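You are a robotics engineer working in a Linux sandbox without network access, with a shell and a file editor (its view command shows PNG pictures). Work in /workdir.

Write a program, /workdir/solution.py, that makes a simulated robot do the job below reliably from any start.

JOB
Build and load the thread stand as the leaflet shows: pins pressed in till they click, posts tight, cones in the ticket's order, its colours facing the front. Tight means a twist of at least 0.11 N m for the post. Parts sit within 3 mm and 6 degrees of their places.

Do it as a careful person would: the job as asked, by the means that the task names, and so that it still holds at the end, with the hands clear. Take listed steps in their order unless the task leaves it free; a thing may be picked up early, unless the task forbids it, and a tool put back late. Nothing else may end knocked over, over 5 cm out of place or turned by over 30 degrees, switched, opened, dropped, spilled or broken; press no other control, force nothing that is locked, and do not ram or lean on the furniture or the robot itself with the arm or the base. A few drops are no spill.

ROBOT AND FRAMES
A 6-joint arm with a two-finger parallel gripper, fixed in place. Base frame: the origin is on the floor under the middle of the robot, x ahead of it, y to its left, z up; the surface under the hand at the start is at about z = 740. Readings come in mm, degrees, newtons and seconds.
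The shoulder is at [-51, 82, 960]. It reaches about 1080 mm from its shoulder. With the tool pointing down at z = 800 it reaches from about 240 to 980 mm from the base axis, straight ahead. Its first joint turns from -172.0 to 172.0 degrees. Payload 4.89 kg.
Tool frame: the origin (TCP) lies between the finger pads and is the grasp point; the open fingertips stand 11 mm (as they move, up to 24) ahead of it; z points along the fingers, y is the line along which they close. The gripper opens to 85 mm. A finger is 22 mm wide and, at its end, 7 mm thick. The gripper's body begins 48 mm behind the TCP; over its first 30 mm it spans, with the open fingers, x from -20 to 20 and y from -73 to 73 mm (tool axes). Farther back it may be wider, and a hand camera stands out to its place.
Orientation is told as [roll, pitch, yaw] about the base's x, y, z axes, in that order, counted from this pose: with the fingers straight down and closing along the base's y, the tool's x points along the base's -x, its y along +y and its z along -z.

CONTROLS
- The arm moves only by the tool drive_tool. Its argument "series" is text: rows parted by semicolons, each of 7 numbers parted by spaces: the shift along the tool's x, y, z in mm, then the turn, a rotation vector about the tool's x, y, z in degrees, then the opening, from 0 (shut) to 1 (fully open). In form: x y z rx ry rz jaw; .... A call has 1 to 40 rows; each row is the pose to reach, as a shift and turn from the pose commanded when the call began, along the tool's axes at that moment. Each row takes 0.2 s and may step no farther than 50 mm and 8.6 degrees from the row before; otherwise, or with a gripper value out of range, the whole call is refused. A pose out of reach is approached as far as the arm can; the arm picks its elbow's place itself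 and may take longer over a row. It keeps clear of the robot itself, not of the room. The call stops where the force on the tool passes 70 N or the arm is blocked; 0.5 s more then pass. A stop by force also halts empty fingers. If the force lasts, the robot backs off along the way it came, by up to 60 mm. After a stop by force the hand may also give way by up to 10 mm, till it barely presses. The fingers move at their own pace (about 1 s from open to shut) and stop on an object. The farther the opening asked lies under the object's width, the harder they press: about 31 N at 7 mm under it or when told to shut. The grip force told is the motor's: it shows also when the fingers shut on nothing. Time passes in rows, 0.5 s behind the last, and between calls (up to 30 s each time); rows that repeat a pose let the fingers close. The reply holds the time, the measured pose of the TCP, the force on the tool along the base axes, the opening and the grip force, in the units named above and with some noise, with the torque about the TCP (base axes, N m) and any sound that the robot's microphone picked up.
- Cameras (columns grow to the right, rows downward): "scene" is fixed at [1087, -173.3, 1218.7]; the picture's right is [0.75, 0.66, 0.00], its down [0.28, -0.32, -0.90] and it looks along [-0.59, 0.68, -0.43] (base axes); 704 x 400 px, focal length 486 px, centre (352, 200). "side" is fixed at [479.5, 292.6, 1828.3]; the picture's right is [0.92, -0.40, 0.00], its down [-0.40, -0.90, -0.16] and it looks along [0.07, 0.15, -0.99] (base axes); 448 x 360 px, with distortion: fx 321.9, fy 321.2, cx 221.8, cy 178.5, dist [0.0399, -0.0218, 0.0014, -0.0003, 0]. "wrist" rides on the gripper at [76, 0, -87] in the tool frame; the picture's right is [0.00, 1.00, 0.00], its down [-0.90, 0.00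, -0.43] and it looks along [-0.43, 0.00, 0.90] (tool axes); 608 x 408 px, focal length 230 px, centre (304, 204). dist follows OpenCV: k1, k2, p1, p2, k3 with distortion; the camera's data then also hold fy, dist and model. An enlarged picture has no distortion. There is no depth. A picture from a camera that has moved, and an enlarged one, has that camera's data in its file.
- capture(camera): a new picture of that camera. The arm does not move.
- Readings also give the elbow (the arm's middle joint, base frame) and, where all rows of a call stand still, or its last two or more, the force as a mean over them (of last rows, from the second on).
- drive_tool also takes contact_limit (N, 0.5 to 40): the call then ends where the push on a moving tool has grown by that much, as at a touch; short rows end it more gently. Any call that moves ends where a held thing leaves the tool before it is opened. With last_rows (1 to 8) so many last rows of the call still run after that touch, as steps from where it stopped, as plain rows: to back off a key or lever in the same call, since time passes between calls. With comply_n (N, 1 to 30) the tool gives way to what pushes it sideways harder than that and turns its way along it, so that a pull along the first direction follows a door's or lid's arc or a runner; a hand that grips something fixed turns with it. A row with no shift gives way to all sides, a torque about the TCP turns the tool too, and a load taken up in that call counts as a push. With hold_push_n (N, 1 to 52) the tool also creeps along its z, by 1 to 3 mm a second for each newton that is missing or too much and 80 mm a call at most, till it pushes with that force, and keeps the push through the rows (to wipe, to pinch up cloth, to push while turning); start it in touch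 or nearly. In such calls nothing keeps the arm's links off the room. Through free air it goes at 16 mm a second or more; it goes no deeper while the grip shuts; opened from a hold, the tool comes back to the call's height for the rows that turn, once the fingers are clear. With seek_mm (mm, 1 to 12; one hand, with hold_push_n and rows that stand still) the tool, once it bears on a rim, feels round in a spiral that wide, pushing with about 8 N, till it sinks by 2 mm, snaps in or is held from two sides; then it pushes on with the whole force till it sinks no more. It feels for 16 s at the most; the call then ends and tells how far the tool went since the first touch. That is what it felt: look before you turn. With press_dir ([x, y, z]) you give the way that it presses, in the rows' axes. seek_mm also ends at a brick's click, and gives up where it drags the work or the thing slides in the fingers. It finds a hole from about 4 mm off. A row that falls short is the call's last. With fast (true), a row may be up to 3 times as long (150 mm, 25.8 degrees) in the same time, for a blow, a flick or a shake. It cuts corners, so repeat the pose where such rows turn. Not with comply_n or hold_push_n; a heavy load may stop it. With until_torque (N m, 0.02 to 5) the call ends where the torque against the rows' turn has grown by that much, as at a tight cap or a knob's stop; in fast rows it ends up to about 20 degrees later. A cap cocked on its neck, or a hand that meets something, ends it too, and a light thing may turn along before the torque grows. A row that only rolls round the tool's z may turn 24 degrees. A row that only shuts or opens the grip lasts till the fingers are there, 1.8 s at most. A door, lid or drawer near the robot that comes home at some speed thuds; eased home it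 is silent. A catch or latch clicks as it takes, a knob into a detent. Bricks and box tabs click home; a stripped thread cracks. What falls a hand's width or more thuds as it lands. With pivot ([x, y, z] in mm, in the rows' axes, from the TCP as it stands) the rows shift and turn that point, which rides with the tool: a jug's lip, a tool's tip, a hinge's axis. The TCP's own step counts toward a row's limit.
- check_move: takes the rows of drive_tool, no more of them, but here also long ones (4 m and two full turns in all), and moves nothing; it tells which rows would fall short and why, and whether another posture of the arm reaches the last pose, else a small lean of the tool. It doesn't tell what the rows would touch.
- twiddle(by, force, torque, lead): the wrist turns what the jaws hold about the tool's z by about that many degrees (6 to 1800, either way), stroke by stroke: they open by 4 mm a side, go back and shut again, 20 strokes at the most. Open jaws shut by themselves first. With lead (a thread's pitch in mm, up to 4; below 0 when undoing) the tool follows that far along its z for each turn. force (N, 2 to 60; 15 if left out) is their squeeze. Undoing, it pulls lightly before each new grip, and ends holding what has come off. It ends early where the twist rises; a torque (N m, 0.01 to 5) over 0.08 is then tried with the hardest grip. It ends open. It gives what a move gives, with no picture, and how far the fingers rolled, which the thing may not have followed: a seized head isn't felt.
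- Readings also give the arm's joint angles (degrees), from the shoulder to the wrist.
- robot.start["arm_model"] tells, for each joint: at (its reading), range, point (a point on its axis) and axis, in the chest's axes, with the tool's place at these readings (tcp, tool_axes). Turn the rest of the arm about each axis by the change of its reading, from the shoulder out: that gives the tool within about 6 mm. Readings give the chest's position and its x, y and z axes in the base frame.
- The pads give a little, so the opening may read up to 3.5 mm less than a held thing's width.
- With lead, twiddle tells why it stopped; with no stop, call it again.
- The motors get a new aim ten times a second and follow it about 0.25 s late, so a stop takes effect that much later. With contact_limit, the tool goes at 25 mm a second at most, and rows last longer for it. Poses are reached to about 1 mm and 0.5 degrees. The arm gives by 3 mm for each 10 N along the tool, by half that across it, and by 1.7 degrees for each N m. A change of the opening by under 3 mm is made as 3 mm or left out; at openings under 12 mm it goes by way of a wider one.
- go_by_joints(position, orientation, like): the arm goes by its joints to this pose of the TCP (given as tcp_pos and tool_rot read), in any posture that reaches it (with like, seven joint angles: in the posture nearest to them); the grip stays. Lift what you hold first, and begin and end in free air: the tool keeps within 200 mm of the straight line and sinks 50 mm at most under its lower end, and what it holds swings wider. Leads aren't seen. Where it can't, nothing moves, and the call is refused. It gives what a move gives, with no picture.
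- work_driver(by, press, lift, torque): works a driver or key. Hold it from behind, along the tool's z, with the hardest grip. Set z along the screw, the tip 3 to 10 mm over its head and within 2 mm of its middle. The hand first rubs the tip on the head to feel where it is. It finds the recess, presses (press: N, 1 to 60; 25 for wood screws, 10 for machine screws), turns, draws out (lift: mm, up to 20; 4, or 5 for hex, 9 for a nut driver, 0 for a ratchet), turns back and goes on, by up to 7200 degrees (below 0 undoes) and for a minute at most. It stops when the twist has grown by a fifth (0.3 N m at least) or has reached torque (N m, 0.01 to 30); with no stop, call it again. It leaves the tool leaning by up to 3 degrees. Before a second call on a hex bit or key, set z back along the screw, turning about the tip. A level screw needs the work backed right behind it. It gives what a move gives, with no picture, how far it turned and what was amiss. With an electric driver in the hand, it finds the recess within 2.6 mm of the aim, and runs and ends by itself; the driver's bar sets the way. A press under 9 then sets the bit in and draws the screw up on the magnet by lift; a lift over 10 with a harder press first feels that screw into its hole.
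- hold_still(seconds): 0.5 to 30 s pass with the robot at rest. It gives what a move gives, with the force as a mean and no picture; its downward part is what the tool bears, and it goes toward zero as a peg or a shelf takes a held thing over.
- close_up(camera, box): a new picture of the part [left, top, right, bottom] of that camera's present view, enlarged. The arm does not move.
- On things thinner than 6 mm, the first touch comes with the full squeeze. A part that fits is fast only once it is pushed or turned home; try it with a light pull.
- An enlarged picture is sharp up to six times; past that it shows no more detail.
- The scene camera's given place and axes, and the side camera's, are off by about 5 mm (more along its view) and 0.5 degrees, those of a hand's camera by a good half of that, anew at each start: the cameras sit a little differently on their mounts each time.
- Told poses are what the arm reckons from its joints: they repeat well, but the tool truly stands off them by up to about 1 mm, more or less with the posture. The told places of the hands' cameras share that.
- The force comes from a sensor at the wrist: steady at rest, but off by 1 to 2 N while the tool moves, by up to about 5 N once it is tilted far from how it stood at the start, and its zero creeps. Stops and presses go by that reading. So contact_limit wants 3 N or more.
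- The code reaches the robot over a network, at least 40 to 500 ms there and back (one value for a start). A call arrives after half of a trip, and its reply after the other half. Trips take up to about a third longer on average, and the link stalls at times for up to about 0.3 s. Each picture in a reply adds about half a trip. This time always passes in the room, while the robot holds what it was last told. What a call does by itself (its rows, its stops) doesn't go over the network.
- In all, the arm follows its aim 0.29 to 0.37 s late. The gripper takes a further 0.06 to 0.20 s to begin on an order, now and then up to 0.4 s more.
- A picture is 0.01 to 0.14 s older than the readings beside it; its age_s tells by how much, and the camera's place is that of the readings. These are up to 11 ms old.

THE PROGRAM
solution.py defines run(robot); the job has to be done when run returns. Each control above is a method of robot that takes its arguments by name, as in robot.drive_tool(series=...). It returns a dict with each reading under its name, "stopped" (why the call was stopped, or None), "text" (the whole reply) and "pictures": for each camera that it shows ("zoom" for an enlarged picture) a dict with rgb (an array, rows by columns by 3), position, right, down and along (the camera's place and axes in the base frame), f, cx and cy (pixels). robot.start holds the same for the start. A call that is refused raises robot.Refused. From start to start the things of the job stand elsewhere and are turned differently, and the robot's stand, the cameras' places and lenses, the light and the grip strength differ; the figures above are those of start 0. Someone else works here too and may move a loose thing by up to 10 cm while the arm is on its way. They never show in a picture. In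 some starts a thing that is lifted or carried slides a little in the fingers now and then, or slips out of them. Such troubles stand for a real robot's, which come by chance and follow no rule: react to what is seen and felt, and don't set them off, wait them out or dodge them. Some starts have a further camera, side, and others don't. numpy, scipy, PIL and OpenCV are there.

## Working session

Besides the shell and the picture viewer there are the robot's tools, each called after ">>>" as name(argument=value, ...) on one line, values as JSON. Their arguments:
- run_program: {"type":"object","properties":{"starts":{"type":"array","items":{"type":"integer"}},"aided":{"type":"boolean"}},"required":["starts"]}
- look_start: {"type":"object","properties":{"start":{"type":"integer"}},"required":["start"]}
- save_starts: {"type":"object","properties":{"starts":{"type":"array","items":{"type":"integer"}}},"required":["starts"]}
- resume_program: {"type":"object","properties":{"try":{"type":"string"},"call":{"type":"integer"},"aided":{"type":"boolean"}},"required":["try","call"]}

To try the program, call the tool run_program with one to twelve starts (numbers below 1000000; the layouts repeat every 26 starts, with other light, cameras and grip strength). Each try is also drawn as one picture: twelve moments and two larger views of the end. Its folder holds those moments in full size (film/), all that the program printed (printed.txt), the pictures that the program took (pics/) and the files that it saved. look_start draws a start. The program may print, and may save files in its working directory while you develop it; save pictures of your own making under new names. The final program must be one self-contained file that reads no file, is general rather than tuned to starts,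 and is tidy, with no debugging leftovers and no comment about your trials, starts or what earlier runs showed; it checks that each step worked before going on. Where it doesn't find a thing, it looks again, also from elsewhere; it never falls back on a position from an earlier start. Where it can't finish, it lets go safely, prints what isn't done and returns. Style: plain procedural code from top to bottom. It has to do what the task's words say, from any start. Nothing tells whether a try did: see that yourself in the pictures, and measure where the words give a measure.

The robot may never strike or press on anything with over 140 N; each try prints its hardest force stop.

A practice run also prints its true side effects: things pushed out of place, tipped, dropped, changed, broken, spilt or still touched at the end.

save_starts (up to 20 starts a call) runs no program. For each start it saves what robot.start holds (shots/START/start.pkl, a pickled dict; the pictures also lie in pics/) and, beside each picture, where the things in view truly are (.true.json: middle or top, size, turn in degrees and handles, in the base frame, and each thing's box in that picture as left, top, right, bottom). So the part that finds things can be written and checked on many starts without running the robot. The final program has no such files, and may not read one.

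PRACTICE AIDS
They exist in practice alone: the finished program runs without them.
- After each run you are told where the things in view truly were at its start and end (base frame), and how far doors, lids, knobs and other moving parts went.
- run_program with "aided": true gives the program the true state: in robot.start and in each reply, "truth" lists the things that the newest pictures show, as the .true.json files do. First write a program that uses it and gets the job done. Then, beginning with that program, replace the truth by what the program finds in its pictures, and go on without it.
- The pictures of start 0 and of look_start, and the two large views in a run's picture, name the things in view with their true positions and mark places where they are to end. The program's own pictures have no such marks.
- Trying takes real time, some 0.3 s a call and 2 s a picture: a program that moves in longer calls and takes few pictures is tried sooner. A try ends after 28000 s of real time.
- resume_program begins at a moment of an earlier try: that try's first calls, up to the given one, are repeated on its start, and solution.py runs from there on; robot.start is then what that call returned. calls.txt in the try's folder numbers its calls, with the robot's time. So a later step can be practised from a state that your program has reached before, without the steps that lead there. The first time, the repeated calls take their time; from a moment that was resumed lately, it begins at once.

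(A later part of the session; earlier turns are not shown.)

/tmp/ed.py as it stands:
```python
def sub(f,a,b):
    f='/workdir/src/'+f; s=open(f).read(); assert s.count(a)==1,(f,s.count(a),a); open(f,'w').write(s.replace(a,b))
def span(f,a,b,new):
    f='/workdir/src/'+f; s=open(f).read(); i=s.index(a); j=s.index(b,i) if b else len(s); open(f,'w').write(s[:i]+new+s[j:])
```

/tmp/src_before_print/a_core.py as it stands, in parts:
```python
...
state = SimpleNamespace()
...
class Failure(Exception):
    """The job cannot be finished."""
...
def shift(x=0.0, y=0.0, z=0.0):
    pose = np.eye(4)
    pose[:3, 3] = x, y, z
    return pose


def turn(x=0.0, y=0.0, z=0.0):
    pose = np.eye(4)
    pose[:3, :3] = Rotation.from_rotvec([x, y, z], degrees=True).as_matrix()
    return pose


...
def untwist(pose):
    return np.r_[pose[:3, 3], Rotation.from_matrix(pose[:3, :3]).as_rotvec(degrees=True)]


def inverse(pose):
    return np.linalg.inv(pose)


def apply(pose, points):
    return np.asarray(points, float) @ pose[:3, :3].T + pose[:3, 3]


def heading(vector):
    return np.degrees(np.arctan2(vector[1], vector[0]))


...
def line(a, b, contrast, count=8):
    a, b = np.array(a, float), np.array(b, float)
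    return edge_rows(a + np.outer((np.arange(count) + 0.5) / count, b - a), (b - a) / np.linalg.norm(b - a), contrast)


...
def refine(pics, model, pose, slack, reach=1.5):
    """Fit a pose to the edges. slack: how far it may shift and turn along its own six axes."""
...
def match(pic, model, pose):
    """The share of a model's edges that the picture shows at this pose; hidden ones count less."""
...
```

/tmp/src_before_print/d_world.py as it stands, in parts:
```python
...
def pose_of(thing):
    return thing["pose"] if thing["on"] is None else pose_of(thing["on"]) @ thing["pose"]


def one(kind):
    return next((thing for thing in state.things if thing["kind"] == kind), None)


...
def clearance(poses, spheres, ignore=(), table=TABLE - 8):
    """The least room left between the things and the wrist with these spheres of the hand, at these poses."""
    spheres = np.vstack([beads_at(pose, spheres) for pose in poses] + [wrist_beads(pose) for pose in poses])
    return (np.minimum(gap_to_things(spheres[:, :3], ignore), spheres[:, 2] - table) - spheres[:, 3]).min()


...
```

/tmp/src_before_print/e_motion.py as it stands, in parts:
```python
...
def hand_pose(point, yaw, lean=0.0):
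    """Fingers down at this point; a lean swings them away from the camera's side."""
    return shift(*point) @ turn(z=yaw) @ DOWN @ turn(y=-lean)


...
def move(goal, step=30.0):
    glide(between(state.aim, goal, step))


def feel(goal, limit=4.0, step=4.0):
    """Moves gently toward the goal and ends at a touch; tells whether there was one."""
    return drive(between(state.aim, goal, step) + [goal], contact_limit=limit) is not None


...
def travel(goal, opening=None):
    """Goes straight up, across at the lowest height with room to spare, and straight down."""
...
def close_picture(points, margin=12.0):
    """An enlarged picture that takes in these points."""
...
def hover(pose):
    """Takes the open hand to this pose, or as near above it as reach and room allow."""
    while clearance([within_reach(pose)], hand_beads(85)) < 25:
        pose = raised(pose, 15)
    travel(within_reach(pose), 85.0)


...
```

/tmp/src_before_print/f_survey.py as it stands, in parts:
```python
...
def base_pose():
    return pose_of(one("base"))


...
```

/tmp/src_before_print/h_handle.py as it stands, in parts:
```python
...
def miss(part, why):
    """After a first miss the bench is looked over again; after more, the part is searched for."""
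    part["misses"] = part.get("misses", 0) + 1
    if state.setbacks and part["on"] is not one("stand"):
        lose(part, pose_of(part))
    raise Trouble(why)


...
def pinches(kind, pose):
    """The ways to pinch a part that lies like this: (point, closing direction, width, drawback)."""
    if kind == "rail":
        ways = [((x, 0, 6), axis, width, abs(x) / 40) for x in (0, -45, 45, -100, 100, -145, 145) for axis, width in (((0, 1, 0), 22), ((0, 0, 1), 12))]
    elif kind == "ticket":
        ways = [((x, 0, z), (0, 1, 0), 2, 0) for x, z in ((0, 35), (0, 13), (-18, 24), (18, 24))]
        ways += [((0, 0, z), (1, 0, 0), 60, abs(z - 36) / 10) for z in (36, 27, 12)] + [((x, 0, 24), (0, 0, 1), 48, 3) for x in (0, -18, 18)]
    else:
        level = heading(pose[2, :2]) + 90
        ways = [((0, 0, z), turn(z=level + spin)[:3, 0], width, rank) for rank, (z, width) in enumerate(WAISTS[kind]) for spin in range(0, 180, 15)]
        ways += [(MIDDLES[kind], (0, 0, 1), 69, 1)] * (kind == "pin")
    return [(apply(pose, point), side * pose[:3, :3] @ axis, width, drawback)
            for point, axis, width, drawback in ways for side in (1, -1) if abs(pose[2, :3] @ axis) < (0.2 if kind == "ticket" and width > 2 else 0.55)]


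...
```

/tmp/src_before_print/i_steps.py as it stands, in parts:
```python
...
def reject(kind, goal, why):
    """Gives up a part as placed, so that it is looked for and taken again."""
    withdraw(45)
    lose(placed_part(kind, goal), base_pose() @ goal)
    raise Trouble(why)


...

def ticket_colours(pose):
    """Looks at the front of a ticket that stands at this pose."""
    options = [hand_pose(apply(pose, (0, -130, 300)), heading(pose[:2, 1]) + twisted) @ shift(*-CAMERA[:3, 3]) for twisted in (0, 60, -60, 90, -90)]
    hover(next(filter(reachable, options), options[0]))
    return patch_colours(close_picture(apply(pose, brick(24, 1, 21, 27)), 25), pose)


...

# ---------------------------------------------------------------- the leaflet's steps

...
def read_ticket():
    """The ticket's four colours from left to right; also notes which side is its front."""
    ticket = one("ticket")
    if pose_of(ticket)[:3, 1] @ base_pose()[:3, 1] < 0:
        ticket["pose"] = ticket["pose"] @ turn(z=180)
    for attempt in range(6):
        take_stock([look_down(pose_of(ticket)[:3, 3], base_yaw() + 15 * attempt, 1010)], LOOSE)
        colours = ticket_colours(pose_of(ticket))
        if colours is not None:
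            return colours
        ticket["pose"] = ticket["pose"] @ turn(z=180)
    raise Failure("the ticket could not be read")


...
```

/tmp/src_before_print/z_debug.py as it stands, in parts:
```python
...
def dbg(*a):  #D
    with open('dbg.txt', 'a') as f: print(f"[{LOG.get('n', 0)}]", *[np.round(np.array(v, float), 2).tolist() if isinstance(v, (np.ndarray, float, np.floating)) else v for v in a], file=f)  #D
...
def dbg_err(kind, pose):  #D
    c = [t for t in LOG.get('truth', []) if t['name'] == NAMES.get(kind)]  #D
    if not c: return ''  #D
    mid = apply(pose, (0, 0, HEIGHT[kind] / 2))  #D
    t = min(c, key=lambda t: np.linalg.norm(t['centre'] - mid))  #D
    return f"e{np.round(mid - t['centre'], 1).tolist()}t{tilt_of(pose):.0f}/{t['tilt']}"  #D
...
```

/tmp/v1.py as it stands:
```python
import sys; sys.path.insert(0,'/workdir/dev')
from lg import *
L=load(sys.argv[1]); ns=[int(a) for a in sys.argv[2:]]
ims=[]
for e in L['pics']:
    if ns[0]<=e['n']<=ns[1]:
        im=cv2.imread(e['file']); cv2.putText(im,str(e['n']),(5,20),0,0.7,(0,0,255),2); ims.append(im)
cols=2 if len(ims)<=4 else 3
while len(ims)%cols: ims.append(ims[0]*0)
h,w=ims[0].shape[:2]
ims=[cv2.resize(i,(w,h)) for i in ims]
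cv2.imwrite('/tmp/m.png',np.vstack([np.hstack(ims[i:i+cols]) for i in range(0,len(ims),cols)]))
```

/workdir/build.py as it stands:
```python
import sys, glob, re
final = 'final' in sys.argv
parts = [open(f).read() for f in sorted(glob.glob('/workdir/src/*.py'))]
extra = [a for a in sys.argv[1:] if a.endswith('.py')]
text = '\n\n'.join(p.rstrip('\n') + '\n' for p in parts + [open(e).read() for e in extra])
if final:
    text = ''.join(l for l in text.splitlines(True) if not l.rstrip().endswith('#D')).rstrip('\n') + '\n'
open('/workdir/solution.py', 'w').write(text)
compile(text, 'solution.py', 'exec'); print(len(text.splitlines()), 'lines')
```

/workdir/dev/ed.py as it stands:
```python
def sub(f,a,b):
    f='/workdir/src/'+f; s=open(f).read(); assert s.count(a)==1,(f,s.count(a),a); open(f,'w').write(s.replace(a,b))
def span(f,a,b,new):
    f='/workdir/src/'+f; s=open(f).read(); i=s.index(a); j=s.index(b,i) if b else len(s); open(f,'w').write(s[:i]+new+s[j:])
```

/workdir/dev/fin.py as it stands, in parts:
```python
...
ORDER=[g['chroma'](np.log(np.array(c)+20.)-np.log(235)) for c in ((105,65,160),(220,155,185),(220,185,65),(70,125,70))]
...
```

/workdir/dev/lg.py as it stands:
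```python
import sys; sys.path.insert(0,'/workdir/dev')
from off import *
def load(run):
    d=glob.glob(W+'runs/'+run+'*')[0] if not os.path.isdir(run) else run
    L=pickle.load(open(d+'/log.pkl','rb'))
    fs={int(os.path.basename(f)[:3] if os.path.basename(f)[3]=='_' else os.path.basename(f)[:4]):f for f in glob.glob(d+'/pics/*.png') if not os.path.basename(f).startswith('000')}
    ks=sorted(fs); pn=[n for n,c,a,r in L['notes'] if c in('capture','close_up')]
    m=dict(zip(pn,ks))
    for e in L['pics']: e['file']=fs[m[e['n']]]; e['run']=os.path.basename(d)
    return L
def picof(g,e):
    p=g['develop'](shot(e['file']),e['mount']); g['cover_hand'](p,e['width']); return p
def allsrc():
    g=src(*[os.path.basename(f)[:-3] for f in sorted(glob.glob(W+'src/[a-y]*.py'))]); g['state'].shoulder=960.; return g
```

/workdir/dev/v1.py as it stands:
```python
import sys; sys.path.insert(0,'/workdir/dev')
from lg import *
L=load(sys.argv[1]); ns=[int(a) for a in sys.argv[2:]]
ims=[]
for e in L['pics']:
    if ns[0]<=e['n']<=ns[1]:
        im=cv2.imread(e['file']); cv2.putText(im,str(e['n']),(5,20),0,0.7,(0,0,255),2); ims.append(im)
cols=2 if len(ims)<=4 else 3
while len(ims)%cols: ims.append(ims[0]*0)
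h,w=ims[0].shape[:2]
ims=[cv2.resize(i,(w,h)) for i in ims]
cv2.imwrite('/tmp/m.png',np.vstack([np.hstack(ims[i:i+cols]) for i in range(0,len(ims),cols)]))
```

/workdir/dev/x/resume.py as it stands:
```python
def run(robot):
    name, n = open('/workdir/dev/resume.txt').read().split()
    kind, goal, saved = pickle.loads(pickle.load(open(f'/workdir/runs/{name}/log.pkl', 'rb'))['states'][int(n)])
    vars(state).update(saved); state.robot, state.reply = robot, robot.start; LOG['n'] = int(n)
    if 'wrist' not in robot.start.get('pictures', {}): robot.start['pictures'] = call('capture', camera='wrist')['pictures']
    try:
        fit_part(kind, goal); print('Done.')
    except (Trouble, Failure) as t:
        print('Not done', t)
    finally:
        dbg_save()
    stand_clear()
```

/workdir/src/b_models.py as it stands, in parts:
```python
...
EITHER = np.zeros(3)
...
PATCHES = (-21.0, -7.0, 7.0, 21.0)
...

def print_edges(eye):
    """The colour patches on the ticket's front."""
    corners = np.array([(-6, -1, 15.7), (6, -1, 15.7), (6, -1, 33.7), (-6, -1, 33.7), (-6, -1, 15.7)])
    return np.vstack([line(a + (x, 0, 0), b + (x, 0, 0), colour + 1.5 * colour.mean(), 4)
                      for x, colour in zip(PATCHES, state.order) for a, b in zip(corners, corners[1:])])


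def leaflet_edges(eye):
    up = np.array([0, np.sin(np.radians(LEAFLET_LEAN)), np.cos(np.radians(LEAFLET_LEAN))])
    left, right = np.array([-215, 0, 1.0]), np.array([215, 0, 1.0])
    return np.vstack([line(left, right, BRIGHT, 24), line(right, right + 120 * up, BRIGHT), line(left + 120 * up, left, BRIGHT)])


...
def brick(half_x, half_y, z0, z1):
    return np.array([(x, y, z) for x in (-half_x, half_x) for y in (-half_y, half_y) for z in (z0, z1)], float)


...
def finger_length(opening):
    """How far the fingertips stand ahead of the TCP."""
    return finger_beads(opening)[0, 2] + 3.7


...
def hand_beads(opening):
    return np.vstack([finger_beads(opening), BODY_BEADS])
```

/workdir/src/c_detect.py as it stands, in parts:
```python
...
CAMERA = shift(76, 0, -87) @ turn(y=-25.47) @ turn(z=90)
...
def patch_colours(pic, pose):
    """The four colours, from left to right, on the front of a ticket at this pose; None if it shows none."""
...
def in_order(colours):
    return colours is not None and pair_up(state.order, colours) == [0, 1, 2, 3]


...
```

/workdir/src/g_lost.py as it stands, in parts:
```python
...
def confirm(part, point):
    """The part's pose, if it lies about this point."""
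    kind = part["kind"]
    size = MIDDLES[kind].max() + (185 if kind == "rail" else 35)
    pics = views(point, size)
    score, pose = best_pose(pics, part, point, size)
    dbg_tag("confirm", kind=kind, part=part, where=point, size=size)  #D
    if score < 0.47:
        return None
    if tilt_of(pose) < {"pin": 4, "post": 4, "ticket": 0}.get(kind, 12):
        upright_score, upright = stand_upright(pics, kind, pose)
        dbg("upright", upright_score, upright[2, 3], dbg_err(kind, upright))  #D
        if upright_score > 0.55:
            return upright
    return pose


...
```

View /tmp/m.png

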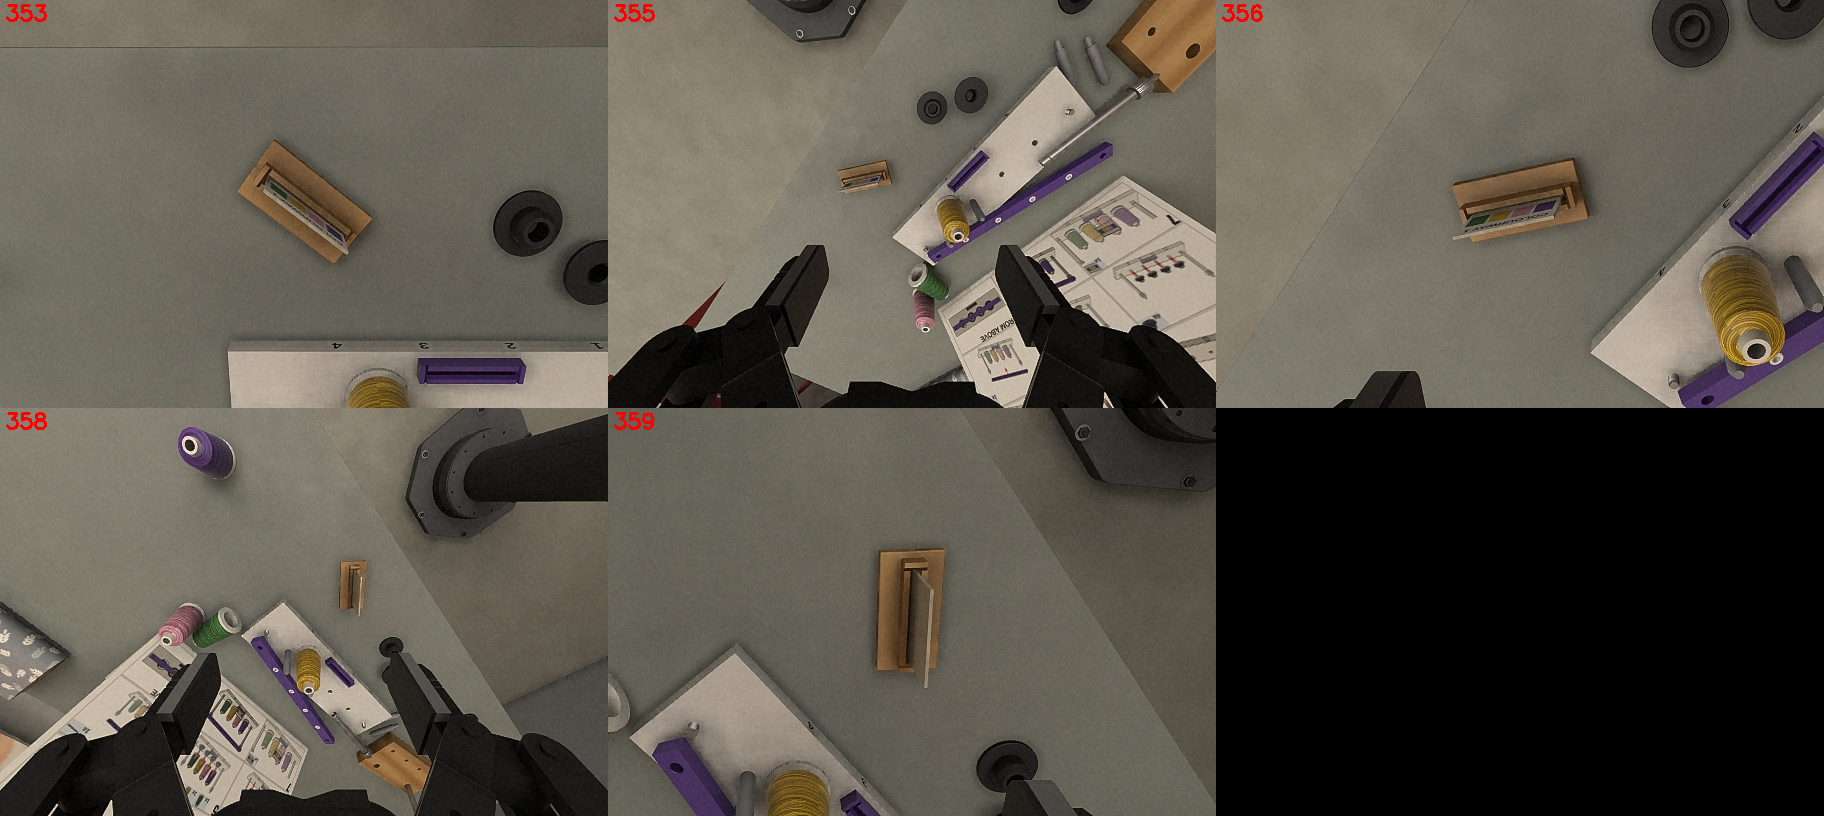

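```bash
cd /workdir && python3 - <<'E'
import sys; sys.path.insert(0,'dev')
from ed import *
sub('h_handle.py','    if state.setbacks and part["on"] is not one("stand"):\n','    if state.setbacks:\n')
sub('g_lost.py','    if score < 0.47:\n','    if score < (0.6 if kind == "ticket" else 0.47):\n')
sub('h_handle.py','for x, z in ((0, 35), (0, 13), (-18, 24), (18, 24))]','for x, z in ((0, 35), (0, 13), (-18, 24), (18, 24), (0, 41))]')
E
echo "030_start67 481" > dev/resume.txt; python3 build.py dev/x/resume.py
```

```text
2006 lines
```

>>> resume_program(try="030_start67", call=481, aided=true)

```text
start 67: the program ran to its end; ended at 1554 s after 50 calls; force stops 0; side effects: none; picture: runs/031_start67/film.png
truly, at the start (base frame, mm): cone seat middle [387.0, 897.0, 751.0], turned -40.0 degrees; embroidery cone middle [761.0, 110.0, 783.0], turned 166.0 degrees; cone seat middle [269.0, 815.0, 751.0], turned -48.0 degrees; embroidery cone middle [786.0, 345.0, 783.0], turned -44.0 degrees; cone seat middle [439.0, 433.0, 751.0], turned 74.0 degrees; embroidery cone middle [699.0, 239.0, 783.0], turned -14.0 degrees; cone seat middle [341.0, 548.0, 751.0], turned -83.0 degrees; embroidery cone middle [872.0, 191.0, 783.0], turned -31.0 degrees; guide rail middle [704.0, 532.0, 746.0], turned -41.0 degrees; colour ticket middle [481.0, 346.0, 772.0], turned -42.0 degrees; spool pin middle [382.0, 777.0, 788.0], turned -49.0 degrees; spool pin middle [415.0, 740.0, 788.0], turned -49.0 degrees; spool pin middle [448.0, 702.0, 788.0], turned -49.0 degrees; spool pin middle [481.0, 664.0, 788.0], turned -49.0 degrees; post middle [437.0, 806.0, 826.0], turned -49.0 degrees; post middle [516.0, 715.0, 826.0], turned -49.0 degrees
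truly, at the end (base frame, mm): cone seat middle [696.0, 422.0, 771.0], turned -69.0 degrees; embroidery cone middle [563.0, 553.0, 808.0], turned 106.0 degrees; cone seat middle [652.0, 466.0, 771.0], turned -33.0 degrees; embroidery cone middle [607.0, 510.0, 808.0], turned -59.0 degrees; cone seat middle [564.0, 553.0, 771.0], turned 104.0 degrees; embroidery cone middle [651.0, 466.0, 808.0], turned -58.0 degrees; cone seat middle [607.0, 509.0, 771.0], turned -83.0 degrees; embroidery cone middle [696.0, 421.0, 808.0], turned 15.0 degrees; guide rail middle [629.0, 488.0, 916.0], turned -45.0 degrees; colour ticket middle [597.0, 455.0, 784.0], turned -45.0 degrees; spool pin middle [564.0, 554.0, 783.0], turned -76.0 degrees; spool pin middle [607.0, 510.0, 783.0], turned -120.0 degrees; spool pin middle [651.0, 466.0, 783.0], turned -136.0 degrees; spool pin middle [695.0, 422.0, 783.0], turned 133.0 degrees; post middle [525.0, 593.0, 843.0], turned 178.0 degrees; post middle [734.0, 383.0, 843.0], turned -43.0 degrees
Done.
```

```bash
cd /workdir && cut -c1-170 runs/031_start67/dbg.txt | head -30; echo "030_start65 555" > dev/resume.txt
```

```text
[487] base 0.56 0.44 [-0.05, -1.38, 0.0]
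[496] found ticket 0.98e[0.0, 0.4, 0.6]t6/6 0.97e[0.0, 0.4, 0.7]t6/6 0.93e[0.1, 0.5, 0.2]t5/6
[504] found ticket 0.97e[0.1, 0.3, 0.4]t6/6 0.97e[0.1, 0.2, 0.4]t6/6 0.97e[0.1, 0.2, 0.4]t6/6
[504] rescue ticket 5.54 [-0.1, 740.48] swing 20.0 25.53 60 [15.52, -0.0, 49.29]
[508] width 59.9 30.3 [-0.1, -0.3, 0.9]
[512] base 0.65 0.64 [-0.06, -0.07, -0.19]
[514]     drive_tool stopped in row 20..as far along as the tool got [] [589.3, 446.7, 823.9] [-0.2, -0.3, 1.2] 59.9
[514] ticket slid -1.5
[517] ticket 13 False [-0.15, 0.16, 12.93, -0.13, 0.24, -0.06] [-0.3, -0.2, 0.8]
[518] ticket 9 False [-0.15, -0.26, 8.83, -0.13, 0.24, -0.06] [-0.2, -0.2, 0.4]
[519] ticket 6 False [-0.1, -0.15, 6.06, 0.07, -0.21, -0.07] [0.1, -0.2, 0.6]
[520]     drive_tool stopped in row 7:..as far along as the tool got [] [591.8, 450.1, 812.3] [-0.3, -0.2, 1.6] 59.9
[520] ticket -2 True [-0.03, -0.08, 0.86, 0.07, -0.21, -0.07] [-0.3, -0.2, 1.6]
```

>>> resume_program(try="030_start65", call=555, aided=true)

```text
start 65: the program ran to its end; ended at 1439 s after 52 calls; force stops 0; side effects: none; picture: runs/032_start65/film.png
truly, at the start (base frame, mm): cone seat middle [396.0, 493.0, 751.0], turned -40.0 degrees; embroidery cone middle [677.0, 217.0, 783.0], turned -11.0 degrees; cone seat middle [177.0, 687.0, 751.0], turned 10.0 degrees; embroidery cone middle [864.0, 410.0, 783.0], turned -128.0 degrees; cone seat middle [346.0, 607.0, 751.0], turned 61.0 degrees; embroidery cone middle [734.0, 340.0, 783.0], turned -101.0 degrees; cone seat middle [619.0, 314.0, 751.0], turned 70.0 degrees; embroidery cone middle [780.0, 189.0, 783.0], turned -85.0 degrees; guide rail middle [709.0, 624.0, 746.0], turned -47.0 degrees; colour ticket middle [533.0, 378.0, 772.0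], turned -41.0 degrees; spool pin middle [288.0, 775.0, 788.0], turned -20.0 degrees; spool pin middle [335.0, 757.0, 788.0], turned -20.0 degrees; spool pin middle [382.0, 740.0, 788.0], turned -20.0 degrees; spool pin middle [428.0, 722.0, 788.0], turned -20.0 degrees; post middle [323.0, 826.0, 826.0], turned -20.0 degrees; post middle [435.0, 784.0, 826.0], turned -20.0 degrees
truly, at the end (base frame, mm): cone seat middle [529.0, 589.0, 771.0], turned -10.0 degrees; embroidery cone middle [528.0, 589.0, 808.0], turned -38.0 degrees; cone seat middle [661.0, 458.0, 771.0], turned -49.0 degrees; embroidery cone middle [573.0, 544.0, 808.0], turned -79.0 degrees; cone seat middle [616.0, 501.0, 771.0], turned 61.0 degrees; embroidery cone middle [616.0, 500.0, 808.0], turned -56.0 degrees; cone seat middle [572.0, 545.0, 771.0], turned 70.0 degrees; embroidery cone middle [661.0, 457.0, 808.0], turned -19.0 degrees; guide rail middle [594.0, 523.0, 916.0], turned -45.0 degrees; colour ticket middle [561.0, 489.0, 784.0], turned -45.0 degrees; spool pin middle [573.0, 545.0, 783.0], turned 31.0 degrees; spool pin middle [661.0, 458.0, 783.0], turned 60.0 degrees; spool pin middle [616.0, 501.0, 783.0], turned 43.0 degrees; spool pin middle [529.0, 589.0, 783.0], turned -150.0 degrees; post middle [699.0, 419.0, 843.0], turned -26.0 degrees; post middle [490.0, 628.0, 843.0], turned -62.0 degrees
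Done.
```

```bash
cd /workdir && cat > dev/tk.py <<'E'
import sys; sys.path.insert(0,'/workdir/dev')
from lg import *
g=allsrc()
for d in sorted(glob.glob(W+'runs/'+sys.argv[1])):
    try: L=pickle.load(open(d+'/log.pkl','rb'))
    except Exception: continue
    e=L['pics'][-1]; t=[t for t in e['truth'] or [] if t['name']=='colour ticket']
    B=[P for k,P,o in e['things'] if k=='base']
    if not t or not B: continue
    o=g['apply'](g['inverse'](B[0]),t[0]['centre'])-[0,-46,24]
    if np.abs(o).max()>10: continue
    tl=[l for l in open(d+'/dbg.txt') if '] ticket ' in l]
    print(os.path.basename(d),np.round(o,1),'tilt',t[0]['tilt'],tl[-1].strip()[:70] if tl else '')
E
python3 dev/tk.py '0*' | tail -40; python3 - <<'E'
import pickle
L=pickle.load(open('/workdir/runs/030_start66/log.pkl','rb'))
print([t for t in L['pics'][-1]['truth'] if t['name']=='colour ticket'], L['pics'][-1]['n'])
print({t['name'] for t in L['pics'][-1]['truth']})
E
```

```text
[{'name': 'colour ticket', 'centre': [595.0, 313.0, 784.0], 'size': [60.0, 2.0, 48.0], 'yaw': -45.0, 'tilt': 6, 'foot_top_z': [760.0, 808.0]}] 559
{'post', 'embroidery cone', 'guide rail', 'cone seat', 'spool pin', 'colour ticket'}Traceback (most recent call last):
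  File "/workdir/dev/tk.py", line 7, in <module>
    e=L['pics'][-1]; t=[t for t in e['truth'] or [] if t['name']=='colour ticket']
      ~~~~~~~~~^^^^
IndexError: list index out of range
```

```bash
cd /workdir && sed -i "s/    e=L\['pics'\]\[-1\];/    if not L['pics']: continue\n    e=L['pics'][-1];/" dev/tk.py && python3 dev/tk.py '0*' | tail -40; python3 dev/v1.py 030_start66 559 559
```

```text
014_start0 [-0.6 -1.8  0. ] tilt 5 [359] ticket -2 True [-0.01, 0.08, 0.07, 4.3, 0.01, -0.06] [1.3, 1.2, 
014_start1 [-1.5 -0.8  6. ] tilt 12 [354] ticket 11 True [0.42, 0.11, 12.22, 9.1, -0.18, 0.02] [0.2, 0.4, 
015_start12 [ 0.3 -1.5  0. ] tilt 4 [365] ticket -2 True [-0.53, 0.05, 0.42, 4.1, 0.1, 0.11] [-1.2, 1.6, 0
015_start5 [-0.1 -3.2  0. ] tilt 6 [355] ticket -2 True [0.31, 0.01, -0.09, 3.9, -0.1, 0.22] [-0.2, -1.7,
015_start6 [-0.8 -1.6  0. ] tilt 5 [356] ticket -2 True [-0.15, 0.46, 0.04, 4.2, 0.01, -0.1] [0.5, -1.0, 
019_start38 [ 0.8 -2.   0. ] tilt 5 [361] ticket [[-0.61, -0.88, -0.33], [0.01, -0.31, -0.18], [-0.0, -0.1
019_start40 [ 0.7 -3.1  0. ] tilt 6 [367] ticket [[-0.65, -0.9, -0.36], [-0.05, -0.35, -0.23], [-0.07, -0.
019_start52 [-0.2 -1.4  0. ] tilt 4 [421] ticket [[-0.69, -0.96, -0.4], [-0.05, -0.36, -0.24], [-0.06, -0.
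019_start53 [-0.7 -1.   0. ] tilt 6 [359] ticket [[-0.68, -0.94, -0.4], [-0.05, -0.37, -0.24], [-0.07, -0.
019_start54 [ 0.1 -2.2  0. ] tilt 6 [360] ticket [[-0.68, -0.95, -0.4], [-0.07, -0.37, -0.25], [-0.07, -0.
019_start55 [-0.6 -1.6  0. ] tilt 6 [366] ticket [[-0.68, -0.93, -0.37], [-0.04, -0.36, -0.22], [-0.05, -0
022_start56 [-0.9  0.6  0. ] tilt 3 [745] ticket -2 False [-0.39, -0.38, 0.0, 0.2, 0.21, 0.27] [-0.7, -2.4
022_start58 [-0.1  1.   0. ] tilt 5 [435] ticket 9 True [0.36, 0.76, 11.39, 0.45, -0.17, -0.34] [-1.0, -1.
023_start57 [-0.2  0.6 -0. ] tilt 2 [509] ticket 6 True [0.08, -1.32, 8.21, 0.0, -0.02, -0.02] [-1.8, 0.7,
023_start60 [0.1 1.4 0. ] tilt 4 [600] ticket -2 True [-0.0, -0.1, 0.89, 0.2, -0.07, 0.03] [1.5, -1.9, 
023_start61 [-1.   1.6  0. ] tilt 6 [614] ticket 6 True [0.36, -0.53, 9.19, 0.26, -0.06, -0.08] [0.6, 0.0,
023_start63 [0.8 0.  0. ] tilt 0 [481] ticket 9 True [-0.29, -1.11, 10.85, -0.1, 0.21, -0.01] [-1.4, -2
027_start62 [-0.3  1.6  0. ] tilt 3 [950] ticket 9 True [-0.11, -0.74, 10.6, -0.1, -0.02, 0.19] [-0.5, 0.9
028_start59 [-0.2  1.3  0. ] tilt 3 [575] ticket -2 True [-0.13, -0.22, 0.97, 0.1, -0.13, -0.03] [1.3, -1.
029_start62 [0.4 0.9 0. ] tilt 0 [760] ticket -2 True [0.35, -0.28, 1.87, 0.1, 0.15, -0.04] [0.4, 0.5, 
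030_start64 [-1.5  2.5  0. ] tilt 6 [673] ticket 9 True [0.21, -0.22, 11.36, 0.4, -0.12, -0.13] [0.2, 2.4,
030_start66 [-0.7 -0.4  0. ] tilt 6 [550] ticket 6 True [0.2, 0.69, 8.74, 9.8, 0.19, -0.09] [-0.7, -0.1, -
030_start79 [-1.   2.1  0. ] tilt 4 [688] ticket -2 True [-0.09, -0.18, 1.18, 0.0, 0.05, 0.19] [-1.3, 2.9,
031_start67 [-0.  -0.4  0. ] tilt 0 [520] ticket -2 True [-0.03, -0.08, 0.86, 0.07, -0.21, -0.07] [-0.3, -
032_start65 [ 0.3 -1.1  0. ] tilt 6 [596] ticket -2 True [-0.01, 0.87, 2.52, 6.5, -0.19, 0.06] [2.9, 3.8, 
```

View /tmp/m.png

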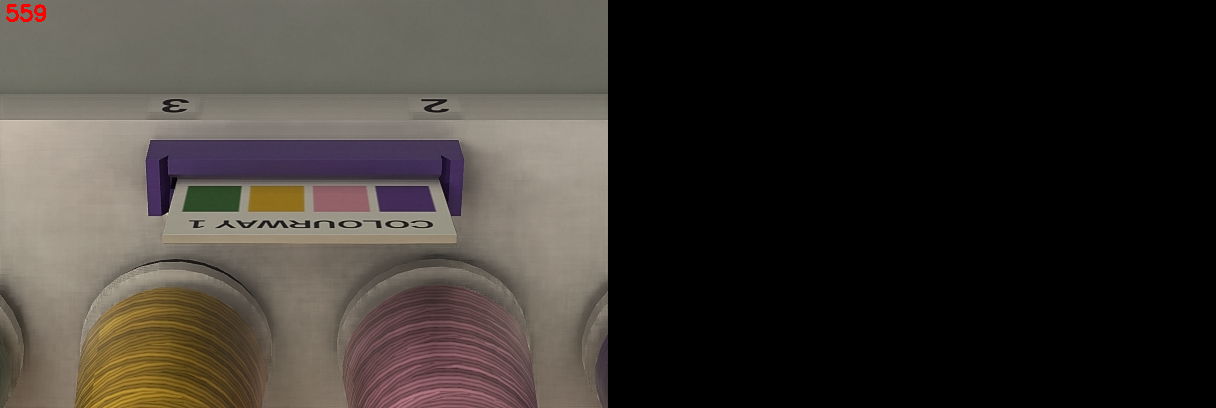

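```bash
cd /workdir && cat > dev/tk2.py <<'E'
import sys; sys.path.insert(0,'/workdir/dev')
from fin import *
st.order=ORDER
def model(eye):
    return np.vstack([g['print_edges'](eye), g['line']((30,1,48),(-30,1,48),g['EITHER'],16)])
def lean(e,P):
    p=picof(g,e)
    best=max(((g['match'](p,model,Q),Q) for a in (-5,0,5) for Q in [g['refine']([p],model,P@g['turn'](x=a),(3,3,0.3,20,0,2),2.0)]),key=lambda o:o[0])
    u=g['untwist'](g['inverse'](P)@best[1]); return best[0],u
for d in sorted(glob.glob(W+'runs/'+sys.argv[1])):
    try: L=load(d)
    except Exception: continue
    if not L['pics']: continue
    e=L['pics'][-1]; t=[t for t in e['truth'] or [] if t['name']=='colour ticket']
    B=[P for k,P,o in e['things'] if k=='base']
    if not t or not B: continue
    o=g['apply'](g['inverse'](B[0]),t[0]['centre'])-[0,-46,24]
    if np.abs(o).max()>5: continue
    s,u=lean(e,B[0]@g['shift'](y=-46)); out=f"{os.path.basename(d)} true {t[0]['tilt']} est {u[3]:.1f} m{s:.2f} foot {np.round(u[:3],1)}"
    ns=[k for k,v in L.get('states',{}).items() if pickle.loads(v)[0]=='cone']
    if ns:
        e=[e for e in L['pics'] if e['n']<=ns[0]][-1]; s,u=lean(e,[P for k,P,on in e['things'] if k=='ticket'][0])
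        out+=f" | racked true {[t['tilt'] for t in e['truth'] if t['name']=='colour ticket']} est {u[3]:.1f} m{s:.2f}"
    print(out)
E
python3 dev/tk2.py '0[123]*'
```

```text
014_start0 true 5 est 3.0 m0.32 foot [ 1.8 -0.6 -0. ]
015_start12 true 4 est 3.3 m0.30 foot [-0.4 -0.3 -0. ]
015_start5 true 6 est 2.9 m0.34 foot [ 1.2 -1.9 -0.2]
015_start6 true 5 est -8.5 m0.35 foot [ 2.9 -3.3  0.3]
019_start38 true 5 est 5.3 m0.86 foot [ 0.7 -0.2  0. ]
019_start40 true 6 est 6.9 m0.86 foot [0.5 0.7 0.1]
019_start52 true 4 est 4.9 m0.90 foot [-0.9  0.6  0.1]
019_start53 true 6 est 6.9 m0.89 foot [0.4 1.5 0.2]
019_start54 true 6 est 7.0 m0.89 foot [-0.8  1.3  0.2]
019_start55 true 6 est 6.8 m0.86 foot [-1.1  0.9  0.1]
022_start56 true 3 est -2.2 m0.96 foot [-0.3  1.   0. ]
022_start58 true 5 est -4.0 m0.98 foot [-0.5  0.   0. ]
023_start57 true 2 est -1.8 m0.96 foot [-0.7 -0.   0. ]
023_start60 true 4 est -3.2 m0.96 foot [ 0.1 -0.1  0. ]
023_start61 true 6 est -5.9 m0.97 foot [0.1 0.3 0. ]
023_start63 true 0 est 0.2 m0.95 foot [ 1.3 -0.3 -0. ]
027_start62 true 3 est -2.5 m0.98 foot [-1.2  0.7  0. ]
028_start59 true 3 est -2.4 m0.97 foot [ 0.3  0.3 -0. ]
029_start62 true 0 est 0.5 m0.97 foot [-0.4  0.9  0.2]
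030_start64 true 6 est -5.9 m0.98 foot [-0.8 -0.2  0. ] | racked true [0] est 0.2 m0.97
030_start66 true 6 est 6.6 m0.91 foot [-0.8  1.3  0.1] | racked true [0] est 0.5 m0.98
030_start79 true 4 est -3.5 m0.98 foot [-0.3  0.6 -0. ] | racked true [0] est 0.4 m0.97
031_start67 true 0 est 0.6 m0.94 foot [ 0.3 -0.1  0.1]
032_start65 true 6 est 6.7 m0.91 foot [1.  0.9 0.1]
```

```bash
cd /workdir && python3 - <<'E'
import sys; sys.path.insert(0,'dev')
from ed import *
span('b_models.py','def print_edges(eye):','def leaflet_edges','''def print_edges(eye):
    """The ticket's top, and the colour patches on its front."""
    corners = np.array([(-6, -1, 15.7), (6, -1, 15.7), (6, -1, 33.7), (-6, -1, 33.7), (-6, -1, 15.7)])
    return np.vstack([line(a + (x, 0, 0), b + (x, 0, 0), colour + 1.5 * colour.mean(), 4) for x, colour in zip(PATCHES, state.order)
                      for a, b in zip(corners, corners[1:])] + [line((30, 0.8, 48), (-30, 0.8, 48), EITHER, 12)])


''')
span('i_steps.py','def ticket_colours(pose):','# ---------------------------------------------------------------- the leaflet','''def front_picture(pose):
    """Looks at the front of a ticket that stands at this pose."""
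    options = [hand_pose(apply(pose, (0, -130, 300)), heading(pose[:2, 1]) + twisted) @ shift(*-CAMERA[:3, 3]) for twisted in (0, 60, -60, 90, -90)]
    hover(next(filter(reachable, options), options[0]))
    return close_picture(apply(pose, brick(24, 1, 21, 27)), 25)


def straighten_ticket(foot, lean):
    """Lowers the fingers over the ticket's top and nudges it a little past upright, which centres its foot in the slot."""
    def path(yaw):
        return [foot @ shift(0, back, height) @ turn(x=15) @ hand_pose((0, 0, finger_length(20)), yaw)
                for back, height in ((-45, 70), (0, 62), (0, 42), (np.sign(lean) * 9.5, 42))]

    paths = [path(yaw) for yaw in (0, 180)]
    before, above, around, pushed = max(paths, key=lambda poses: (all(map(reachable, poses)), clearance(poses, hand_beads(20), [one("ticket")])))
    travel(before, 20.0)
    move(above, 10.0)
    if not feel(around):
        feel(pushed, 4.0, 1.0)
    for pose in (around, above, before):
        move(pose, 10.0)


def check_ticket(kind, goal):
    """Makes sure that the ticket shows its colours, and that it does not use up the slot's play by leaning."""
    for _ in range(5):
        place = base_pose() @ goal
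        pic = front_picture(place)
        seen = max((refine([pic], print_edges, place @ turn(x=lean), (3, 3, 0.3, 20, 0, 2), 2.0) for lean in (-5, 0, 5, 10)),
                   key=lambda pose: match(pic, print_edges, pose))
        offset = untwist(inverse(place) @ seen)
        dbg("ticket lean", offset, match(pic, print_edges, seen), dbg_err(kind, seen))  #D
        if match(pic, print_edges, seen) < 0.6 or np.hypot(*offset[:2]) > 5 or not in_order(patch_colours(pic, seen)):
            reject(kind, goal, "the ticket does not show its colours in the slot")
        if abs(offset[3]) < 4.8:
            return
        straighten_ticket(place @ shift(*offset[:2]), offset[3])
    raise Failure("the ticket leans in its slot")


''')
sub('i_steps.py','colours = ticket_colours(pose_of(ticket))','colours = patch_colours(front_picture(pose_of(ticket)), pose_of(ticket))')
E
sed -i "s/return np.vstack(\[g\['print_edges'\](eye), .*/return g['print_edges'](eye)/" dev/tk2.py; python3 dev/tk2.py '0[123]*' | tail -20 | cut -c1-120; grep -n "===== ticket" runs/030_start66/dbg.txt
```

```text
019_start38 true 5 est 5.0 m0.86 foot [ 0.7 -0.3  0. ]
019_start40 true 6 est 6.6 m0.85 foot [0.5 0.6 0.2]
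019_start52 true 4 est 4.6 m0.89 foot [-0.9  0.5  0.1]
019_start53 true 6 est 6.5 m0.88 foot [0.4 1.3 0.2]
019_start54 true 6 est 6.7 m0.88 foot [-0.8  1.2  0.2]
019_start55 true 6 est 6.4 m0.84 foot [-1.1  0.7  0.1]
022_start56 true 3 est -2.4 m0.97 foot [-0.3  0.9  0. ]
022_start58 true 5 est -4.3 m0.97 foot [-0.5 -0.1  0. ]
023_start57 true 2 est -2.1 m0.96 foot [-0.7 -0.1  0. ]
023_start60 true 4 est -3.5 m0.96 foot [ 0.1 -0.2  0.1]
023_start61 true 6 est -6.2 m0.96 foot [0.1 0.2 0. ]
023_start63 true 0 est 0.0 m0.95 foot [ 1.3 -0.4 -0. ]
027_start62 true 3 est -2.8 m0.98 foot [-1.2  0.6  0. ]
028_start59 true 3 est -2.7 m0.96 foot [ 0.3  0.1 -0. ]
029_start62 true 0 est 0.3 m0.97 foot [-0.4  0.8  0.2]
030_start64 true 6 est -6.3 m0.98 foot [-0.8 -0.3  0.1] | racked true [0] est -0.0 m0.97
030_start66 true 6 est 6.3 m0.90 foot [-0.8  1.2  0.1] | racked true [0] est 0.1 m0.98
030_start79 true 4 est -3.8 m0.98 foot [-0.3  0.4  0. ] | racked true [0] est 0.0 m0.97
031_start67 true 0 est 0.3 m0.94 foot [ 0.3 -0.2  0.1]
032_start65 true 6 est 6.3 m0.90 foot [1.  0.7 0.2]
216:[530] ===== ticket 0.0
```

```bash
cd /workdir && echo "030_start66 530" > dev/resume.txt; python3 build.py dev/x/resume.py; python3 -c "
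import pickle
print(list(pickle.load(open('runs/030_start64/log.pkl','rb'))['states'])[-4:], list(pickle.load(open('runs/030_start66/log.pkl','rb'))['states'])[-2:])"
```

```text
2034 lines
[563, 575, 603, 630] [509, 530]
```

>>> resume_program(try="030_start66", call=530, aided=true)

```text
start 66: the program ran to its end; ended at 1397 s after 53 calls; force stops 0; side effects: none; picture: runs/033_start66/film.png
truly, at the start (base frame, mm): cone seat middle [570.0, 800.0, 751.0], turned -171.0 degrees; embroidery cone middle [775.0, 27.0, 783.0], turned -12.0 degrees; cone seat middle [305.0, 410.0, 751.0], turned -146.0 degrees; embroidery cone middle [849.0, 215.0, 783.0], turned -31.0 degrees; cone seat middle [223.0, 630.0, 751.0], turned -14.0 degrees; embroidery cone middle [749.0, 129.0, 783.0], turned -46.0 degrees; cone seat middle [473.0, 279.0, 751.0], turned 99.0 degrees; embroidery cone middle [916.0, 158.0, 783.0], turned -159.0 degrees; guide rail middle [757.0, 393.0, 746.0], turned -44.0 degrees; colour ticket middle [579.0, 201.0, 772.0], turned -30.0 degrees; spool pin middle [305.0, 556.0, 788.0], turned -29.0 degrees; spool pin middle [349.0, 531.0, 788.0], turned -29.0 degrees; spool pin middle [392.0, 507.0, 788.0], turned -29.0 degrees; spool pin middle [436.0, 482.0, 788.0], turned -29.0 degrees; post middle [348.0, 601.0, 826.0], turned -29.0 degrees; post middle [452.0, 542.0, 826.0], turned -29.0 degrees
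truly, at the end (base frame, mm): cone seat middle [696.0, 281.0, 771.0], turned 159.0 degrees; embroidery cone middle [564.0, 411.0, 808.0], turned -72.0 degrees; cone seat middle [564.0, 412.0, 771.0], turned 167.0 degrees; embroidery cone middle [607.0, 369.0, 808.0], turned 30.0 degrees; cone seat middle [652.0, 325.0, 771.0], turned 54.0 degrees; embroidery cone middle [652.0, 325.0, 808.0], turned 2.0 degrees; cone seat middle [607.0, 369.0, 771.0], turned 101.0 degrees; embroidery cone middle [695.0, 281.0, 808.0], turned -99.0 degrees; guide rail middle [634.0, 350.0, 925.0], turned -47.0 degrees; colour ticket middle [598.0, 314.0, 784.0], turned -45.0 degrees; spool pin middle [608.0, 369.0, 783.0], turned -65.0 degrees; spool pin middle [696.0, 281.0, 783.0], turned -165.0 degrees; spool pin middle [652.0, 325.0, 783.0], turned 30.0 degrees; spool pin middle [564.0, 412.0, 783.0], turned -15.0 degrees; post middle [735.0, 242.0, 843.0], turned -27.0 degrees; post middle [525.0, 451.0, 843.0], turned -27.0 degrees
Done.
```

```bash
cd /workdir && cut -c1-170 $(ls -d runs/*_start66 | tail -1)/dbg.txt | tail -12
```

```text
[540] width 2.2 24.1 [-0.5, -0.5, -0.4]
[544] base 0.55 0.51 [-0.58, 0.38, -0.17]
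[546]     drive_tool stopped in row 19..as far along as the tool got [] [581.7, 299.6, 819.5] [-0.7, -0.9, -1.1] 2.2
[546] ticket slid -2.35
[549] ticket 13 False [-0.08, -0.17, 13.11, 15.0, 0.18, -0.05] [-1.0, -0.3, -1.0]
[550] ticket 9 False [-0.19, 0.48, 9.62, 12.1, -0.02, -0.01] [0.4, -0.3, 0.5]
[551]     drive_tool stopped in row 4:..as far along as the tool got [] [590.3, 308.3, 816.8] [-0.6, 0.6, -1.0] 2.2
[551] ticket 6 True [-0.25, 0.95, 7.25, 9.2, -0.11, 0.0] [-0.6, 0.6, -1.0]
[560] ticket lean [0.71, 1.07, 0.13, 6.47, -0.01, 0.12] 0.74 e[-0.9, -0.8, -0.0]t6/6
[564]     drive_tool stopped in row 4:..as far along as the tool got [] [592.2, 307.9, 842.4] [-0.9, -0.8, -1.4] 20.5
[570] ticket lean [0.9, 0.97, 0.09, 6.42, -0.01, 0.12] 0.73 e[-0.8, -1.0, -0.1]t6/6
[581] ticket lean [0.92, 1.09, -0.01, 0.11, 0.0, 0.17] 0.8 e[-0.8, -1.1, -0.0]t0/0
```

```bash
cd /workdir && python3 - <<'E'
import pickle,numpy as np
L=pickle.load(open('runs/033_start66/log.pkl','rb'))
for n,c,a,r in L['notes']:
    if n>=551: print(n,c[:7],a.get('contact_limit',''),r['tcp_pos'],r['tool_rot'],r['force'],r['grip_width'],'STOP' if r['stopped'] else '')
for e in L['pics'][-5:]:
    print(e['n'],[(t['centre'],t['yaw'],t['tilt']) for t in e['truth'] if t['name']=='guide rail'])
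E
ls runs/033_start66/film
```

```text
551 drive_t 4.0 [590.3, 308.3, 816.8] [9.5, 0.1, -45.0] [-0.6, 0.6, -1.0] 2.2 STOP
552 drive_t  [590.3, 308.4, 816.9] [9.5, 0.1, -45.0] [-0.6, -0.3, -0.7] 14.0 
553 drive_t  [591.7, 308.6, 810.5] [7.1, 0.3, -45.0] [-0.3, -0.6, -0.6] 14.0 
554 drive_t  [591.4, 308.6, 810.3] [7.1, 0.3, -45.0] [-0.4, -0.9, -0.6] 28.1 
555 drive_t  [583.2, 301.1, 829.2] [20.2, 0.3, -45.0] [-0.8, -0.7, -1.5] 28.1 
556 drive_t  [583.2, 301.0, 837.1] [20.2, 0.3, -45.0] [-0.9, -0.6, -1.4] 28.1 
557 drive_t  [534.2, 251.0, 837.4] [20.2, 0.3, -45.0] [-0.1, -0.3, -1.7] 28.1 
558 drive_t  [533.5, 250.8, 973.1] [20.2, 0.3, -45.0] [-0.9, -0.8, -1.6] 28.1 
559 drive_t  [557.5, 274.8, 973.1] [0.0, 0.0, 45.3] [-0.9, -0.4, -0.7] 85.3 
560 close_u  [557.5, 274.8, 973.1] [0.0, 0.0, 45.3] [-0.9, -0.4, -0.7] 85.3 
561 drive_t  [560.2, 276.3, 972.9] [15.2, 0.0, -44.9] [-1.0, -0.6, -1.4] 20.5 
562 drive_t  [560.9, 276.6, 854.3] [15.2, 0.0, -44.8] [-0.6, -0.4, -0.3] 20.5 
563 drive_t  [592.2, 308.2, 845.9] [15.2, 0.0, -44.8] [-1.0, -0.8, -1.0] 20.5 
564 drive_t 4.0 [592.2, 307.9, 842.4] [15.4, 0.0, -44.8] [-0.9, -0.8, -1.4] 20.5 STOP
565 drive_t  [592.1, 308.7, 825.2] [15.1, -0.1, -45.2] [-2.7, -2.5, -0.8] 20.5 
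566 drive_t  [593.2, 309.4, 846.2] [14.7, -0.1, -45.2] [-0.5, -0.5, -1.5] 20.5 
567 drive_t  [560.7, 277.2, 854.2] [14.7, -0.1, -45.2] [-0.5, -0.2, -1.3] 20.5 
568 drive_t  [561.0, 277.4, 973.3] [14.7, -0.1, -45.2] [-0.4, -0.7, -1.7] 20.5 
569 drive_t  [558.4, 274.9, 972.9] [0.1, 0.0, 45.2] [-0.1, 0.2, -0.8] 85.3 
570 close_u  [558.4, 274.9, 972.9] [0.1, 0.0, 45.2] [-0.1, 0.2, -0.8] 85.3 
571 drive_t  [561.1, 276.8, 973.2] [14.7, 0.0, -44.8] [-0.7, -0.2, -1.0] 20.5 
572 drive_t  [560.9, 276.3, 854.3] [14.7, 0.0, -44.7] [-0.3, -0.2, -0.7] 20.5 
573 drive_t  [592.7, 308.3, 845.4] [14.7, 0.0, -44.7] [-0.6, -0.8, -1.0] 20.5 
574 drive_t 4.0 [592.5, 308.5, 825.8] [14.7, 0.0, -44.7] [-0.5, -0.8, -0.6] 20.5 
575 drive_t 4.0 [599.5, 315.1, 826.4] [15.0, -0.4, -45.2] [-1.1, -0.7, -1.0] 20.5 
576 drive_t  [592.6, 307.8, 826.2] [15.2, 0.3, -45.2] [-0.5, -0.2, -1.2] 20.5 
577 drive_t  [592.7, 307.9, 846.4] [15.1, 0.3, -45.2] [-1.2, -0.3, -1.5] 20.5 
578 drive_t  [560.9, 276.7, 854.3] [15.0, -0.4, -44.8] [-0.6, -0.2, -1.2] 20.5 
579 drive_t  [560.2, 276.3, 973.1] [15.0, -0.4, -44.7] [-0.9, -0.4, -1.3] 20.5 
580 drive_t  [558.0, 274.4, 972.8] [0.2, 0.1, 44.9] [-0.3, -0.2, -0.3] 85.3 
581 close_u  [558.0, 274.4, 972.8] [0.2, 0.1, 44.9] [-0.3, -0.2, -0.3] 85.3 
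537 [([630.0, 347.0, 916.0], -45.0, 0)]
544 [([630.0, 347.0, 916.0], -45.0, 0)]
560 [([630.0, 347.0, 916.0], -45.0, 0)]
570 [([634.0, 350.0, 925.0], -47.0, 17)]
581 [([634.0, 350.0, 925.0], -47.0, 17)]
00_0s.png
01_41s.png
02_90s.png
03_137s.png
04_195s.png
05_275s.png
06_345s.png
07_611s.png
08_856s.png
09_1058s.png
10_1239s.png
11_1397s.png
```

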